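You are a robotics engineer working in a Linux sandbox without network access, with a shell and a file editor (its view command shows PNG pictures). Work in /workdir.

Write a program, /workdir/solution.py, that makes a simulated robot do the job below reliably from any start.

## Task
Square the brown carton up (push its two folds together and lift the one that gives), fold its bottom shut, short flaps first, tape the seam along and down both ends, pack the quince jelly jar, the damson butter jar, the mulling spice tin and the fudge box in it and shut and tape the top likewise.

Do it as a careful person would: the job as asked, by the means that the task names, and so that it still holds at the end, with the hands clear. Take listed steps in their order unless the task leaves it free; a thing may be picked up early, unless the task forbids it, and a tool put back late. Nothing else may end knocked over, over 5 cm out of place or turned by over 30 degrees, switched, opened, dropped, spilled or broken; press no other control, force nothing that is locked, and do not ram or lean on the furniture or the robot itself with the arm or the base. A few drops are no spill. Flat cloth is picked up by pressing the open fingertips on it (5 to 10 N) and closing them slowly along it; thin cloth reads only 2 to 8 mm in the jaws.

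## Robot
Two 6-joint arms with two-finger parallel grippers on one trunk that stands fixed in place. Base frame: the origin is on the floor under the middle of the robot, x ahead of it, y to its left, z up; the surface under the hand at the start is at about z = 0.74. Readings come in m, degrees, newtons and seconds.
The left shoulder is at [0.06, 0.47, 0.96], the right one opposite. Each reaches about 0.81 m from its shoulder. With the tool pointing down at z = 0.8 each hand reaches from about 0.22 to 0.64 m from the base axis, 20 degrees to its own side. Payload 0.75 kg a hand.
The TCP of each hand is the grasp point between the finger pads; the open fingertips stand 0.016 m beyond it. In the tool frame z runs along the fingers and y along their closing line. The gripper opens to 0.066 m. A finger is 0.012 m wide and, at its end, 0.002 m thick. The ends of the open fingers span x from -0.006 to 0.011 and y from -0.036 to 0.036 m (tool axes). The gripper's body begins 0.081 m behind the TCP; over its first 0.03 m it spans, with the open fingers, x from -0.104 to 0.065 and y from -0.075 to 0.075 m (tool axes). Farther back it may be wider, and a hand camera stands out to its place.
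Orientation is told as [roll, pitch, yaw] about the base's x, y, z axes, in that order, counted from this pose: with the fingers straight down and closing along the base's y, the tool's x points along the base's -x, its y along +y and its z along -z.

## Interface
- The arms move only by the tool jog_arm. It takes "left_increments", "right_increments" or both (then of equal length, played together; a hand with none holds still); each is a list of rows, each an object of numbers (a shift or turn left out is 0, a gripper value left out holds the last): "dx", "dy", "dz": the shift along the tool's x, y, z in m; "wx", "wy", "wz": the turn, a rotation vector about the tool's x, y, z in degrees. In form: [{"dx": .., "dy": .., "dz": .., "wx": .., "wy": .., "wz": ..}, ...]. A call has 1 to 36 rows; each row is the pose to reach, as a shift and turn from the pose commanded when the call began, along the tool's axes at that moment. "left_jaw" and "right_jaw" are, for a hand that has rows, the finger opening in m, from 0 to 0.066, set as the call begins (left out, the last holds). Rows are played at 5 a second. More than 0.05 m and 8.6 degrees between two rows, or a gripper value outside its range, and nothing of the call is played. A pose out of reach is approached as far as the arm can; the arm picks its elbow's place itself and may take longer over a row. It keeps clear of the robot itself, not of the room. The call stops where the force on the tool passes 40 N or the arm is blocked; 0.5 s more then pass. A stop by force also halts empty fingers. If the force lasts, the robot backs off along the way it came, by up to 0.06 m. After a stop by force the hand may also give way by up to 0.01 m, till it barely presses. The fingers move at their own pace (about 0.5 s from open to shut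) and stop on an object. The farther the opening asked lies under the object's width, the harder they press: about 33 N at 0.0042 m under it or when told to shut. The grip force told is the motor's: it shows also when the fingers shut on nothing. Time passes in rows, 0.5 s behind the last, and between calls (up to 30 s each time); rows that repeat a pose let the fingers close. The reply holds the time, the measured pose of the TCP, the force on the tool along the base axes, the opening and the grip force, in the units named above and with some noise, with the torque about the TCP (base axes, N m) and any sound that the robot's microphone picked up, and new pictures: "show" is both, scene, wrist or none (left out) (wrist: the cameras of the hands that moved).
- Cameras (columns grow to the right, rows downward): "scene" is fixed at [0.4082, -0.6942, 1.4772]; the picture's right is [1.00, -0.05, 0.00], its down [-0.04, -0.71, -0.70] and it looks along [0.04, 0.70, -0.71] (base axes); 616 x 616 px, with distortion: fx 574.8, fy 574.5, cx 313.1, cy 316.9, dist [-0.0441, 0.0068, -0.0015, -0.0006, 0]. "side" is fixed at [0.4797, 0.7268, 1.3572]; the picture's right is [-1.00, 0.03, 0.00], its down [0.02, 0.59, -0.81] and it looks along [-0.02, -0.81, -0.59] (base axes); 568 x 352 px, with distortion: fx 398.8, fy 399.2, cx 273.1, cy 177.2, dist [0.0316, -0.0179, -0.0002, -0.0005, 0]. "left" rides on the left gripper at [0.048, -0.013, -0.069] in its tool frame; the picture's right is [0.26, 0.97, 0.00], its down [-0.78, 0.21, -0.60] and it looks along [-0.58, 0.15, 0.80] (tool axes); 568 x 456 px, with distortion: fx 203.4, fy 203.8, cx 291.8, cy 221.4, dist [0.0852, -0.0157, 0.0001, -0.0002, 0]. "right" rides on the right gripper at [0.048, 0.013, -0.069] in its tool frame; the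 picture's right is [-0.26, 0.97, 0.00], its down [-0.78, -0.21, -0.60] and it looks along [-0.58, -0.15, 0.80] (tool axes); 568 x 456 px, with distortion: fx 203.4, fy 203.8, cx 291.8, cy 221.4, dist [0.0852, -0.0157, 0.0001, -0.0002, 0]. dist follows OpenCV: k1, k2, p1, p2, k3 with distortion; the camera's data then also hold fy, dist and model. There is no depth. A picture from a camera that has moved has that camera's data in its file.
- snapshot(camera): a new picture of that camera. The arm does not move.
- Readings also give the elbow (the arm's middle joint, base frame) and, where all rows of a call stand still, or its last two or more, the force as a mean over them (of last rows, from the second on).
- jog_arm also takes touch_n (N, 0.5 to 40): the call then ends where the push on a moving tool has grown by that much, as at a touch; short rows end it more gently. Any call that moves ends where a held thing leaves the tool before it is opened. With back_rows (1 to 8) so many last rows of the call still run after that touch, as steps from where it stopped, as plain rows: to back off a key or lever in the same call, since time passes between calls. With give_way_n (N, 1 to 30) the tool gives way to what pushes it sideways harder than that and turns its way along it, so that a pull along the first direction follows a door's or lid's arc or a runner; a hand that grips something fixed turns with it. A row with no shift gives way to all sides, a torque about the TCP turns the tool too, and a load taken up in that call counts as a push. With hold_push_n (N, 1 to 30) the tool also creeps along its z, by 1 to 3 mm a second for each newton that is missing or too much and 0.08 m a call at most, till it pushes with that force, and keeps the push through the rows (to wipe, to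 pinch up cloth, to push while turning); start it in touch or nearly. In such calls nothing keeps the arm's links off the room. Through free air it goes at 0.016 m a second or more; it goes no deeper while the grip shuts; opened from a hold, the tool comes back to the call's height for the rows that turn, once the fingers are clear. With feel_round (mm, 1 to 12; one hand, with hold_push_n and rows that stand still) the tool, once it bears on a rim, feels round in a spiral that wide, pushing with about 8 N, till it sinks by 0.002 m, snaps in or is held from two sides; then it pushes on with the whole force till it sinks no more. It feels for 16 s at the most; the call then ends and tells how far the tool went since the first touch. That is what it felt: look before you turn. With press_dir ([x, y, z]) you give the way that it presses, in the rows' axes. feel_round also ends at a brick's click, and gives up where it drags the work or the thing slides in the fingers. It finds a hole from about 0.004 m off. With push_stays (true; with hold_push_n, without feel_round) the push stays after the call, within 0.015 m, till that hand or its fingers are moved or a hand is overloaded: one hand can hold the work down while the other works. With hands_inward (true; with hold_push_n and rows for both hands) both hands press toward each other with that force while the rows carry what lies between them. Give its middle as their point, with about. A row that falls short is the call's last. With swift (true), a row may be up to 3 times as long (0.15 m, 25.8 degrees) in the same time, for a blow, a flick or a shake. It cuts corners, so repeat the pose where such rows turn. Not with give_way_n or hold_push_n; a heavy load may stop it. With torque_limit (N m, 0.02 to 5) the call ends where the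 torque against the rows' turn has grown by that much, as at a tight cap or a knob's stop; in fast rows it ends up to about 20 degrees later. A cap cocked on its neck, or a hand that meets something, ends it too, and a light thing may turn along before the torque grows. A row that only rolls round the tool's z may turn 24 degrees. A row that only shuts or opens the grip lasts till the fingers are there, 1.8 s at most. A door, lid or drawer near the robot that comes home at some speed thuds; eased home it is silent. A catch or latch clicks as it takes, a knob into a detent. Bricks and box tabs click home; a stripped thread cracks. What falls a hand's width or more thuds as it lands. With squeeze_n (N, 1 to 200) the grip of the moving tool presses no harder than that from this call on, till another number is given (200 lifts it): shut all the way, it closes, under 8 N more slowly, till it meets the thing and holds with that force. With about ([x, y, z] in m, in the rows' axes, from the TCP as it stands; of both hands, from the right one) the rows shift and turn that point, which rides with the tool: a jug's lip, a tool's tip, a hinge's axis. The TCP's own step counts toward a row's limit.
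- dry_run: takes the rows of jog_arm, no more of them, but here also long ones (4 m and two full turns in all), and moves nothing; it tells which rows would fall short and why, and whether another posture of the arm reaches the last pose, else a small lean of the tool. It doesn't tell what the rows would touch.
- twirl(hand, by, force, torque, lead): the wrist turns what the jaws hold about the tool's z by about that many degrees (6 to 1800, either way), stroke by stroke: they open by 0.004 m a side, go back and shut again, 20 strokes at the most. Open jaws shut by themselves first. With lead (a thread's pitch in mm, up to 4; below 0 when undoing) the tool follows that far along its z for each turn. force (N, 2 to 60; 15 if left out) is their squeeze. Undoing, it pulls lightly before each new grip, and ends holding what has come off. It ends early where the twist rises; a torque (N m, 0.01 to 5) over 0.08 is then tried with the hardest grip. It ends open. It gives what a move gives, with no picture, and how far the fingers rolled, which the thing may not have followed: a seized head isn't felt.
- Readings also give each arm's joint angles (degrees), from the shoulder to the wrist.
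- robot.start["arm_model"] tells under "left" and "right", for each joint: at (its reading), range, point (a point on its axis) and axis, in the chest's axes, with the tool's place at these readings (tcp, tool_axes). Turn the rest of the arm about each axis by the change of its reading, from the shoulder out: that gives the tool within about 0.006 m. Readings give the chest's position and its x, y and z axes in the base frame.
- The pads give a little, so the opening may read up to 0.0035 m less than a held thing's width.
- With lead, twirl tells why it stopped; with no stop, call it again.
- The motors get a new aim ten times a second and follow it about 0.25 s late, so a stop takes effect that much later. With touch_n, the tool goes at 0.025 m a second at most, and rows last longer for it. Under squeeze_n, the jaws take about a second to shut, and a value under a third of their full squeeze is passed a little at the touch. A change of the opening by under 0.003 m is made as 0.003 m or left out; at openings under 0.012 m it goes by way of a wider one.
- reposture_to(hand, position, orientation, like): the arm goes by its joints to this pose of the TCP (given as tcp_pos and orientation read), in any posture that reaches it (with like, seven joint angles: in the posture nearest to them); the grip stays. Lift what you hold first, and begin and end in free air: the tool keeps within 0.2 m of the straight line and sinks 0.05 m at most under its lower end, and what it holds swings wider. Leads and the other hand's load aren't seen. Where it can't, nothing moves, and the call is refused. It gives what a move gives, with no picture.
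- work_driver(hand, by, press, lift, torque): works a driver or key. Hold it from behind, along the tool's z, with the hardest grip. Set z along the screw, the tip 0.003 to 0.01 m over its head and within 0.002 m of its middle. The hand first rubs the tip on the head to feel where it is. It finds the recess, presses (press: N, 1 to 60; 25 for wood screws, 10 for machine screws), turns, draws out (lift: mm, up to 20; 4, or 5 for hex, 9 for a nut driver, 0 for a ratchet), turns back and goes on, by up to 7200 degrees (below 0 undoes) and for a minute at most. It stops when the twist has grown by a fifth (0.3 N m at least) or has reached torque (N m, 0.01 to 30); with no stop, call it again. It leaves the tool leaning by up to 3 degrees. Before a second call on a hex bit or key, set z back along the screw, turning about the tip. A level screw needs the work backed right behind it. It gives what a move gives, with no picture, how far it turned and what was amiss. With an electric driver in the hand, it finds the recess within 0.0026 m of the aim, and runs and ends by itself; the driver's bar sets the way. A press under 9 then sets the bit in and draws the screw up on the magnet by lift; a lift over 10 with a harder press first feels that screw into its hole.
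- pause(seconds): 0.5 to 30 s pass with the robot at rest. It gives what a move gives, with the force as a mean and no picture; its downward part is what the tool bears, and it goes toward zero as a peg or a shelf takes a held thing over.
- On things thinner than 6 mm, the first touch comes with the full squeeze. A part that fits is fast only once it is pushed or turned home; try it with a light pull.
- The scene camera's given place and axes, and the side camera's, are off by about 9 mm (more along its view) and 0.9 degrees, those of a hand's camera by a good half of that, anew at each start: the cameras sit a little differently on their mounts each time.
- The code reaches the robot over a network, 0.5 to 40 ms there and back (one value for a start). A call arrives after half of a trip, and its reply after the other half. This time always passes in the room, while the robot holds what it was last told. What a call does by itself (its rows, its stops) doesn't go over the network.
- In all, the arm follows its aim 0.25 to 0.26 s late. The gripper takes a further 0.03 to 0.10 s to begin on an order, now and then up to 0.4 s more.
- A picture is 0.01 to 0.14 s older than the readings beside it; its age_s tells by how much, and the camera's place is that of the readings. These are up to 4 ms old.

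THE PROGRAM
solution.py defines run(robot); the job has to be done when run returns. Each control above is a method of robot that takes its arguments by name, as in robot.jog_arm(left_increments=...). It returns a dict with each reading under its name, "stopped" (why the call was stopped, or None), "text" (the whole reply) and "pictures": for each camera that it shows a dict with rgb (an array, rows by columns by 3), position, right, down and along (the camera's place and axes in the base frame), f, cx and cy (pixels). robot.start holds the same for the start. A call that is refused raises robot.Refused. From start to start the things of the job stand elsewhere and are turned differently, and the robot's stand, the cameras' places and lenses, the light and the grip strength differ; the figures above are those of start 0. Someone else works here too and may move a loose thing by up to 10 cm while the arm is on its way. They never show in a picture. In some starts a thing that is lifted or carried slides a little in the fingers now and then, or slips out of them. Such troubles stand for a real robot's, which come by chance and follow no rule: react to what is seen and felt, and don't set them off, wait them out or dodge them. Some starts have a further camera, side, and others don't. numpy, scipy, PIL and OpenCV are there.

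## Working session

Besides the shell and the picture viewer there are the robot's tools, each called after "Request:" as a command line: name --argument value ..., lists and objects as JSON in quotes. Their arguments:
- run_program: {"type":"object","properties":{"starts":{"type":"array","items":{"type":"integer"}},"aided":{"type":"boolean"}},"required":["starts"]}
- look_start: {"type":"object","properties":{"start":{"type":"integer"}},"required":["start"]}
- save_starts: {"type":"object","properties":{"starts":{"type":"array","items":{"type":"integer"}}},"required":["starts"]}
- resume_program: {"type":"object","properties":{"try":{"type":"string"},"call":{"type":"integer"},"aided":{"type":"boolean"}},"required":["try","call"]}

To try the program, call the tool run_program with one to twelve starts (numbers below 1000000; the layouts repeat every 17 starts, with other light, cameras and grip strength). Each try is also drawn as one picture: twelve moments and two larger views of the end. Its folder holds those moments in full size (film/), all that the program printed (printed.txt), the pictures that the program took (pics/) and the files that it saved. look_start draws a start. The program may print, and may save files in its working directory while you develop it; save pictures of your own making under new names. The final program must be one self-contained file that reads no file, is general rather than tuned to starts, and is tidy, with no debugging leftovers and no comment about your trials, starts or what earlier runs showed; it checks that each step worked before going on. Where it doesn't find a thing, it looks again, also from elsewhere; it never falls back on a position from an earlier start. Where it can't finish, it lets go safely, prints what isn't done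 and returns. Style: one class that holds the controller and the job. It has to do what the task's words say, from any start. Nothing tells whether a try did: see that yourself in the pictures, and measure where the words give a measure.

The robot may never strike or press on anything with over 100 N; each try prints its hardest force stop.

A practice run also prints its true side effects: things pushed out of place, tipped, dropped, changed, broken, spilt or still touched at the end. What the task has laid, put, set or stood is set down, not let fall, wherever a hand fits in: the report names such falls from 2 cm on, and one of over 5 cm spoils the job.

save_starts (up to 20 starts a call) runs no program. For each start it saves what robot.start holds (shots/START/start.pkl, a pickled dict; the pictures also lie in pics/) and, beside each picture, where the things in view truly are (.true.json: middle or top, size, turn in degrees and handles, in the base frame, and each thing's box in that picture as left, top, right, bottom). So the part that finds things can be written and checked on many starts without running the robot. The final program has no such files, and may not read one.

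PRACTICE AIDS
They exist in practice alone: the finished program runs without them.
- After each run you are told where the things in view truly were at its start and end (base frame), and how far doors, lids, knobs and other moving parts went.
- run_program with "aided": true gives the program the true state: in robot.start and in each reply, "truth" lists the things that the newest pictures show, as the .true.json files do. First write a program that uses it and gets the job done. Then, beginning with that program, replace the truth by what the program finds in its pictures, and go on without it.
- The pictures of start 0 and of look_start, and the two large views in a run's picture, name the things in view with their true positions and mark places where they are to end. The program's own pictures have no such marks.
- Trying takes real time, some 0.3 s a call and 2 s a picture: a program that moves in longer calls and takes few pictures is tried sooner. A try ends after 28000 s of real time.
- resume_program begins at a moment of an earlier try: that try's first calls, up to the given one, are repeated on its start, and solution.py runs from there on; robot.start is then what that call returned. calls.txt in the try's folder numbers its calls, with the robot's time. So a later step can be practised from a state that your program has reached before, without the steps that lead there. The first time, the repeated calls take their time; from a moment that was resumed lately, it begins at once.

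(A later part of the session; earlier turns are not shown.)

View /tmp/m.png

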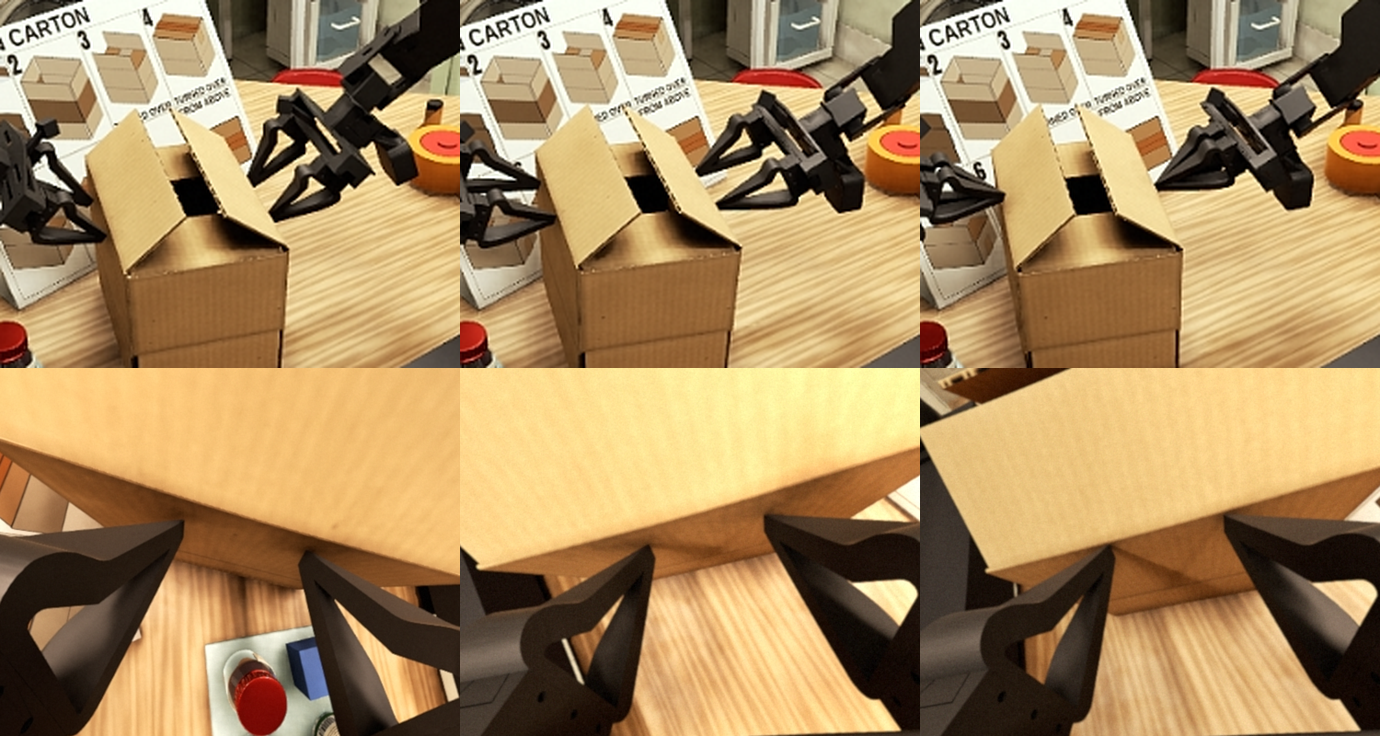

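```bash
cd /workdir/src; wc -l *.py; cat a_math.py b_motion.py
```

```text
  131 a_math.py
  170 b_motion.py
    3 c_sight.py
  512 d_job.py
  111 fake2.py
   14 t1.py
   11 t2.py
  196 w_dev.py
   25 x_flip.py
   36 x_pop.py
   19 x_sh.py
 1228 total
"""Erects a flat carton, tapes its bottom, packs four goods in it and tapes its top.

A pose is a pair (point between the fingertips, tool axes). The standing carton's own
coordinates are a along the seam, b to the left of it and h up from the rim.
"""
import cv2
import numpy as np
from scipy.spatial.transform import Rotation

HANDS = ('left', 'right')
TABLE = 0.74

# Arms
SHOULDER = {'left': np.array([0.06, 0.47, 0.96]), 'right': np.array([0.06, -0.47, 0.96])}
JOINT_SIGN = {'left': np.array([-1, 1, 1, -1, 1, -1]), 'right': np.ones(6)}
JOINT_RANGE = np.array([[-175, 175], [-104, 70], [2, 178], [-175, 175], [-105, 126], [-175, 175]])
UPPER_ARM, ELBOW_OFFSET, FOREARM, WRIST_TO_TIP, TCP_TO_TIP = 0.3, 0.05955, 0.3, 0.2157, 0.016
TOOL_DOWN = np.diag([-1.0, 1.0, -1.0])
OPEN = 0.066

# Carton, between the middles of its walls
HALF_LONG, HALF_WIDE, WALL, FLAP = 0.1118, 0.0767, 0.101, 0.076
RIM_UPSIDE_DOWN, RIM_UPRIGHT, FLOOR = TABLE + 0.176, TABLE + 0.105, TABLE + 0.008
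FAR, LEFT, NEAR, RIGHT = range(4)

# Goods: width in the jaws and height
GOODS = {'fudge box': (0.052, 0.036), 'spice tin': (0.052, 0.05),
         'quince jar': (0.054, 0.072), 'damson jar': (0.054, 0.072)}
BOARD = TABLE + 0.008

# Tape gun: u runs from the handle to the head, v across it, w up as it lies
GUN_MIDDLE_HEIGHT = TABLE + 0.029
GUN_GRIP = np.array([-0.05, -0.0165, -0.006])
GUN_ROLLER = np.array([0.1415, -0.05, 0.0])
GUN_DROOP = 48


def vec(*values):
    return np.array(values, float)


def cos(angle):
    return np.cos(np.radians(angle))


def sin(angle):
    return np.sin(np.radians(angle))


def rot_x(angle):
    return np.array([[1, 0, 0], [0, cos(angle), -sin(angle)], [0, sin(angle), cos(angle)]])


def rot_y(angle):
    return np.array([[cos(angle), 0, sin(angle)], [0, 1, 0], [-sin(angle), 0, cos(angle)]])


def rot_z(angle):
    return np.array([[cos(angle), -sin(angle), 0], [sin(angle), cos(angle), 0], [0, 0, 1]])


def from_rotvec(turn):
    return Rotation.from_rotvec(turn, degrees=True).as_matrix()


def to_rotvec(axes):
    return Rotation.from_matrix(axes).as_rotvec(degrees=True)


def aim(azimuth, tilt, spin=0):
    """Tool axes with the fingers tilted from straight down toward an azimuth, spun about themselves."""
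    return rot_z(azimuth) @ rot_y(180 - tilt) @ rot_z(spin)


def lean(azimuth, tilt, axes):
    """The tool axes with the fingertips swung toward an azimuth."""
    return rot_z(azimuth) @ rot_y(-tilt) @ rot_z(-azimuth) @ axes


def raised(pose, height):
    return pose[0] + vec(0, 0, height), pose[1]


def sweep(first, last, step=10):
    return np.linspace(first, last, int(np.ceil(abs(last - first) / step)) + 1)


def arm_chain(hand, joints):
    """The elbow, the wrist, the fingertip pose and the six joint axes."""
    q = joints * JOINT_SIGN[hand]
    waist = rot_z(q[0])
    elbow = SHOULDER[hand] + waist @ rot_y(q[1]) @ vec(ELBOW_OFFSET, 0, UPPER_ARM)
    forearm = waist @ rot_y(q[1] + q[2])
    wrist = elbow + FOREARM * forearm[:, 2]
    rolled = forearm @ rot_z(q[3])
    tool = rolled @ rot_y(q[4]) @ rot_z(q[5])
    axes = np.array([vec(0, 0, 1), waist[:, 1], waist[:, 1], forearm[:, 2], rolled[:, 1], tool[:, 2]])
    return elbow, wrist, (wrist + WRIST_TO_TIP * tool[:, 2], tool), axes * JOINT_SIGN[hand][:, None]


def forward(hand, joints):
    return arm_chain(hand, joints)[2]


def inverse(hand, pose, near=None):
    """Joint angles for a pose, nearest to `near` or else with the wrist bent down; None out of reach."""
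    wrist = pose[0] - WRIST_TO_TIP * pose[1][:, 2] - SHOULDER[hand]
    out, reach = np.hypot(wrist[0], wrist[1]), np.linalg.norm(wrist)
    upper, offset = np.hypot(ELBOW_OFFSET, UPPER_ARM), np.arctan2(ELBOW_OFFSET, UPPER_ARM)
    if not 0.05 < reach < upper + FOREARM:
        return None
    lift = np.arccos((upper ** 2 + reach ** 2 - FOREARM ** 2) / (2 * upper * reach))
    bend = np.arccos((upper ** 2 + FOREARM ** 2 - reach ** 2) / (2 * upper * FOREARM))
    arm = np.degrees([np.arctan2(wrist[1], wrist[0]), np.arctan2(out, wrist[2]) - lift - offset,
                      np.pi - bend + offset])
    m = (rot_z(arm[0]) @ rot_y(arm[1] + arm[2])).T @ pose[1]
    options = [np.r_[arm, np.degrees([np.arctan2(s * m[1, 2], s * m[0, 2]), s * np.arccos(np.clip(m[2, 2], -1, 1)),
                                      np.arctan2(s * m[2, 1], -s * m[2, 0])])] * JOINT_SIGN[hand] for s in (1, -1)]
    joints = options[0] if near is None else min(options, key=lambda q: np.abs(q - near).sum())
    return joints if np.all((joints > JOINT_RANGE[:, 0]) & (joints < JOINT_RANGE[:, 1])) else None


def friction_lag(hand, joints, sense):
    """How far each joint trails its command after turning in the given sense (-1 to 1)."""
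    elbow, wrist, (_, tool), _ = arm_chain(hand, joints)
    elbow, wrist = elbow - SHOULDER[hand], wrist - SHOULDER[hand]
    outward = vec(wrist[0], wrist[1], 0) / np.hypot(wrist[0], wrist[1])
    load = 9.81 * (0.775 * elbow + 1.275 * wrist + 0.063 * tool[:, 2]) @ outward
    rising = vec(-0.12, -0.55 + 0.12 * load, 0, -0.2, -0.22, -0.2)
    falling = vec(0.12, 0.4 + 0.25 * load, 0.8, 0.2, 0.22, 0.2)
    return (rising + falling) / 2 + (rising - falling) / 2 * sense


class CartonPacker:
    """The controller of both arms, the eyes and the job."""

    def __init__(self, robot):
        self.robot = robot
        self.reading = robot.start
        self.joints = {hand: self.read_joints(hand) for hand in HANDS}
        self.goal = {hand: self.pose(hand) for hand in HANDS}
        self.sent = dict(self.goal)
        self.sense = {hand: np.zeros(6) for hand in HANDS}
        self.held = {hand: None for hand in HANDS}
        self.sounds = []
        self.init_sight()

    # ---------------------------------------------------------------- moving

    def call(self, control, **arguments):
        reply = getattr(self.robot, control)(**arguments)
        self.reading = {**self.reading, 'stopped': None, **reply}
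        for line in reply.get('text', '').splitlines():
            if line.startswith('heard:'):
                self.sounds += [sound.strip() for sound in line[6:].split(',')]
        return reply

    def read_pose(self, hand):
        axes = Rotation.from_euler('xyz', self.reading[hand + '_orientation'], degrees=True).as_matrix() @ TOOL_DOWN
        return np.array(self.reading[hand + '_tcp_pos']) + TCP_TO_TIP * axes[:, 2], axes

    def read_joints(self, hand):
        return np.delete(np.array(self.reading[hand + '_joint angles'], float), 2)

    def pose(self, hand):
        return self.read_pose(hand)

    def lag(self, hand):
        """How far the fingertips are held off their goal."""
        return self.pose(hand)[0] - self.goal[hand][0]

    def width(self, hand):
        return self.reading[hand + '_grip_width']

    def reach(self, hand, pose, near):
        joints = inverse(hand, pose, near)
        if joints is None:
            raise RuntimeError(f'a place is out of the {hand} arm\'s reach')
        return joints

    def straight_path(self, hand, poses, step):
        path, (point, axes) = [], self.goal[hand]
        for end_point, end_axes in poses:
            turn = to_rotvec(axes.T @ end_axes)
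            count = max(1, int(np.ceil(max(np.linalg.norm(end_point - point) / step, np.linalg.norm(turn) / 6.2))))
            path += [(point + (end_point - point) * part, axes @ from_rotvec(turn * part))
                     for part in np.arange(1, count + 1) / count]
            point, axes = end_point, end_axes
        return path

    def swinging_path(self, hand, poses, step):
        """Straight lines for the fingertips on which the tool turns evenly by the joints, for long ways."""
        path, point, joints, parts = [], self.goal[hand][0], self.joints[hand], np.linspace(0, 1, 31)
        for pose in poses:
            change, shift = self.reach(hand, pose, None) - joints, pose[0] - point
            samples = [forward(hand, joints + change * part)[1] for part in parts]
            rows = np.cumsum([0] + [max(np.linalg.norm(shift) / 30 / step, np.abs(change).max() / 30 / 12,
                                        np.linalg.norm(to_rotvec(a.T @ b)) / 6.5) for a, b in zip(samples, samples[1:])])
            count = max(1, int(np.ceil(rows[-1])))
            path += [(point + shift * part, forward(hand, joints + change * part)[1])
                     for part in np.interp(np.arange(1, count + 1) / count * rows[-1], rows, parts)]
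            point, joints = pose[0], joints + change
        return path

    def commands(self, hand, path):
        """For each pose of a path: the pose to send, the joint angles and their sense of turning."""
        joints, sense, result = self.joints[hand], self.sense[hand], []
        for pose in path:
            following = self.reach(hand, pose, joints)
            sense = np.clip(sense + (following - joints) / 0.25, -1, 1)
            joints = following
            result.append((forward(hand, joints - friction_lag(hand, joints, sense)), joints, sense))
        return result

    def row(self, hand, pose):
        point, axes = self.sent[hand]
        shift = axes.T @ (pose[0] - point - TCP_TO_TIP * (pose[1][:, 2] - axes[:, 2]))
        return dict(zip(('dx', 'dy', 'dz', 'wx', 'wy', 'wz'), map(float, [*shift, *to_rotvec(axes.T @ pose[1])])))

    def plan(self, targets, step, hold, swing):
        """Paths of equal length for the hands and their commands, in rows that are short enough."""
        draw = self.swinging_path if swing else self.straight_path
        paths = {hand: draw(hand, poses if isinstance(poses, list) else [poses], step) for hand, poses in targets.items()}
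        count = max(map(len, paths.values())) + hold
        paths = {hand: path + path[-1:] * (count - len(path)) for hand, path in paths.items()}
        planned = {hand: self.commands(hand, path) for hand, path in paths.items()}
        longest = max(np.linalg.norm(np.diff([self.sent[hand][0]] + [command[0][0] for command in commands], axis=0), axis=1).max()
                      for hand, commands in planned.items())
        return self.plan(targets, 0.75 * step, hold, swing) if longest > 0.046 and step > 0.008 else (paths, planned, count)

    def move(self, step=0.028, hold=0, swing=False, left=None, right=None, **orders):
        """Takes the hands through a pose or a list of poses."""
        targets = {hand: poses for hand, poses in zip(HANDS, (left, right)) if poses is not None}
        paths, planned, count = self.plan(targets, step, hold, swing)
        done = 0
        while done < count:
            rows = {hand + '_increments': [self.row(hand, command[0]) for command in commands[done:done + 36]]
                    for hand, commands in planned.items()}
            stop = self.call('jog_arm', **rows, **orders).get('stopped')
            if stop:
                self.after_stop(stop, [hand for hand in HANDS if hand not in paths])
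                done = min(done + int(stop.split('row ')[1].split()[0]), count - 1)
                return self.move(step, **{hand: path[done:] for hand, path in paths.items()})
            done = min(done + 36, count)
            for hand, path in paths.items():
                self.sent[hand], self.joints[hand], self.sense[hand] = planned[hand][done - 1]
                self.goal[hand] = path[done - 1]

    def after_stop(self, stop, idle):
        """A stop slackens both arms: an idle one presses again. Only letting go of a flap is no trouble."""
        goals = dict(self.goal)
        for hand in HANDS:
            self.sent[hand], self.goal[hand] = self.read_pose(hand), self.pose(hand)
            self.joints[hand] = self.read_joints(hand)
        culprit = 'left' if 'left hand' in stop else 'right'
        for hand in idle:
            if hand != culprit:
                self.move(**{hand: goals[hand]})
        if 'held thing left' not in stop:
            raise RuntimeError(f'the {culprit} arm was blocked')
        if self.held[culprit]:
            name, self.held[culprit] = self.held[culprit], None
            raise RuntimeError(f'the {name} slipped out of the fingers')

    def repose(self, hand, pose):
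        """Goes to a pose from any posture, which also tells exactly what the arm is commanded."""
        self.joints[hand] = self.reach(hand, pose, None)
        point, axes = self.sent[hand] = self.commands(hand, [pose])[0][0]
        self.goal[hand] = pose
        self.call('reposture_to', hand=hand, position=(point - TCP_TO_TIP * axes[:, 2]).tolist(),
                  orientation=Rotation.from_matrix(axes @ TOOL_DOWN).as_euler('xyz', degrees=True).tolist(),
                  like=np.insert(self.joints[hand], 2, 0).tolist())

    def grip(self, hand, opening, hold=2, **options):
        self.move(hold=hold, **{hand: self.goal[hand], hand + '_jaw': opening}, **options)

    def take(self, hand, name, least, most, **options):
        """Shuts the jaws and checks that something of the right width is in them."""
        self.grip(hand, 0.0, **options)
        if not least < self.width(hand) < most:
            raise RuntimeError(f'the {name} is not in the jaws')
        self.held[hand] = name

    def release(self, hand, opening, **options):
        self.held[hand] = None
        self.grip(hand, opening, **options)

    def feel(self, steps, tries):
        """Steps each hand by its given shift until it no longer follows."""
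        ways = {hand: shift / np.linalg.norm(shift) for hand, shift in steps.items()}
        history = {hand: [] for hand in steps}
        for _ in range(tries):
            for hand, way in list(ways.items()):
                history[hand].append((-self.lag(hand) @ way, -way @ self.reading[hand + '_wrist_force']))
                lag, force = history[hand][-1] - np.min(history[hand][-4:], axis=0)
                if lag > 0.006 or (lag > 0.0025 and force > 9 and history[hand][-1][1] > 14):
                    del ways[hand]
            if not ways:
                return True
            self.move(**{hand: (self.goal[hand][0] + steps[hand], self.goal[hand][1]) for hand in ways})
        return False
```

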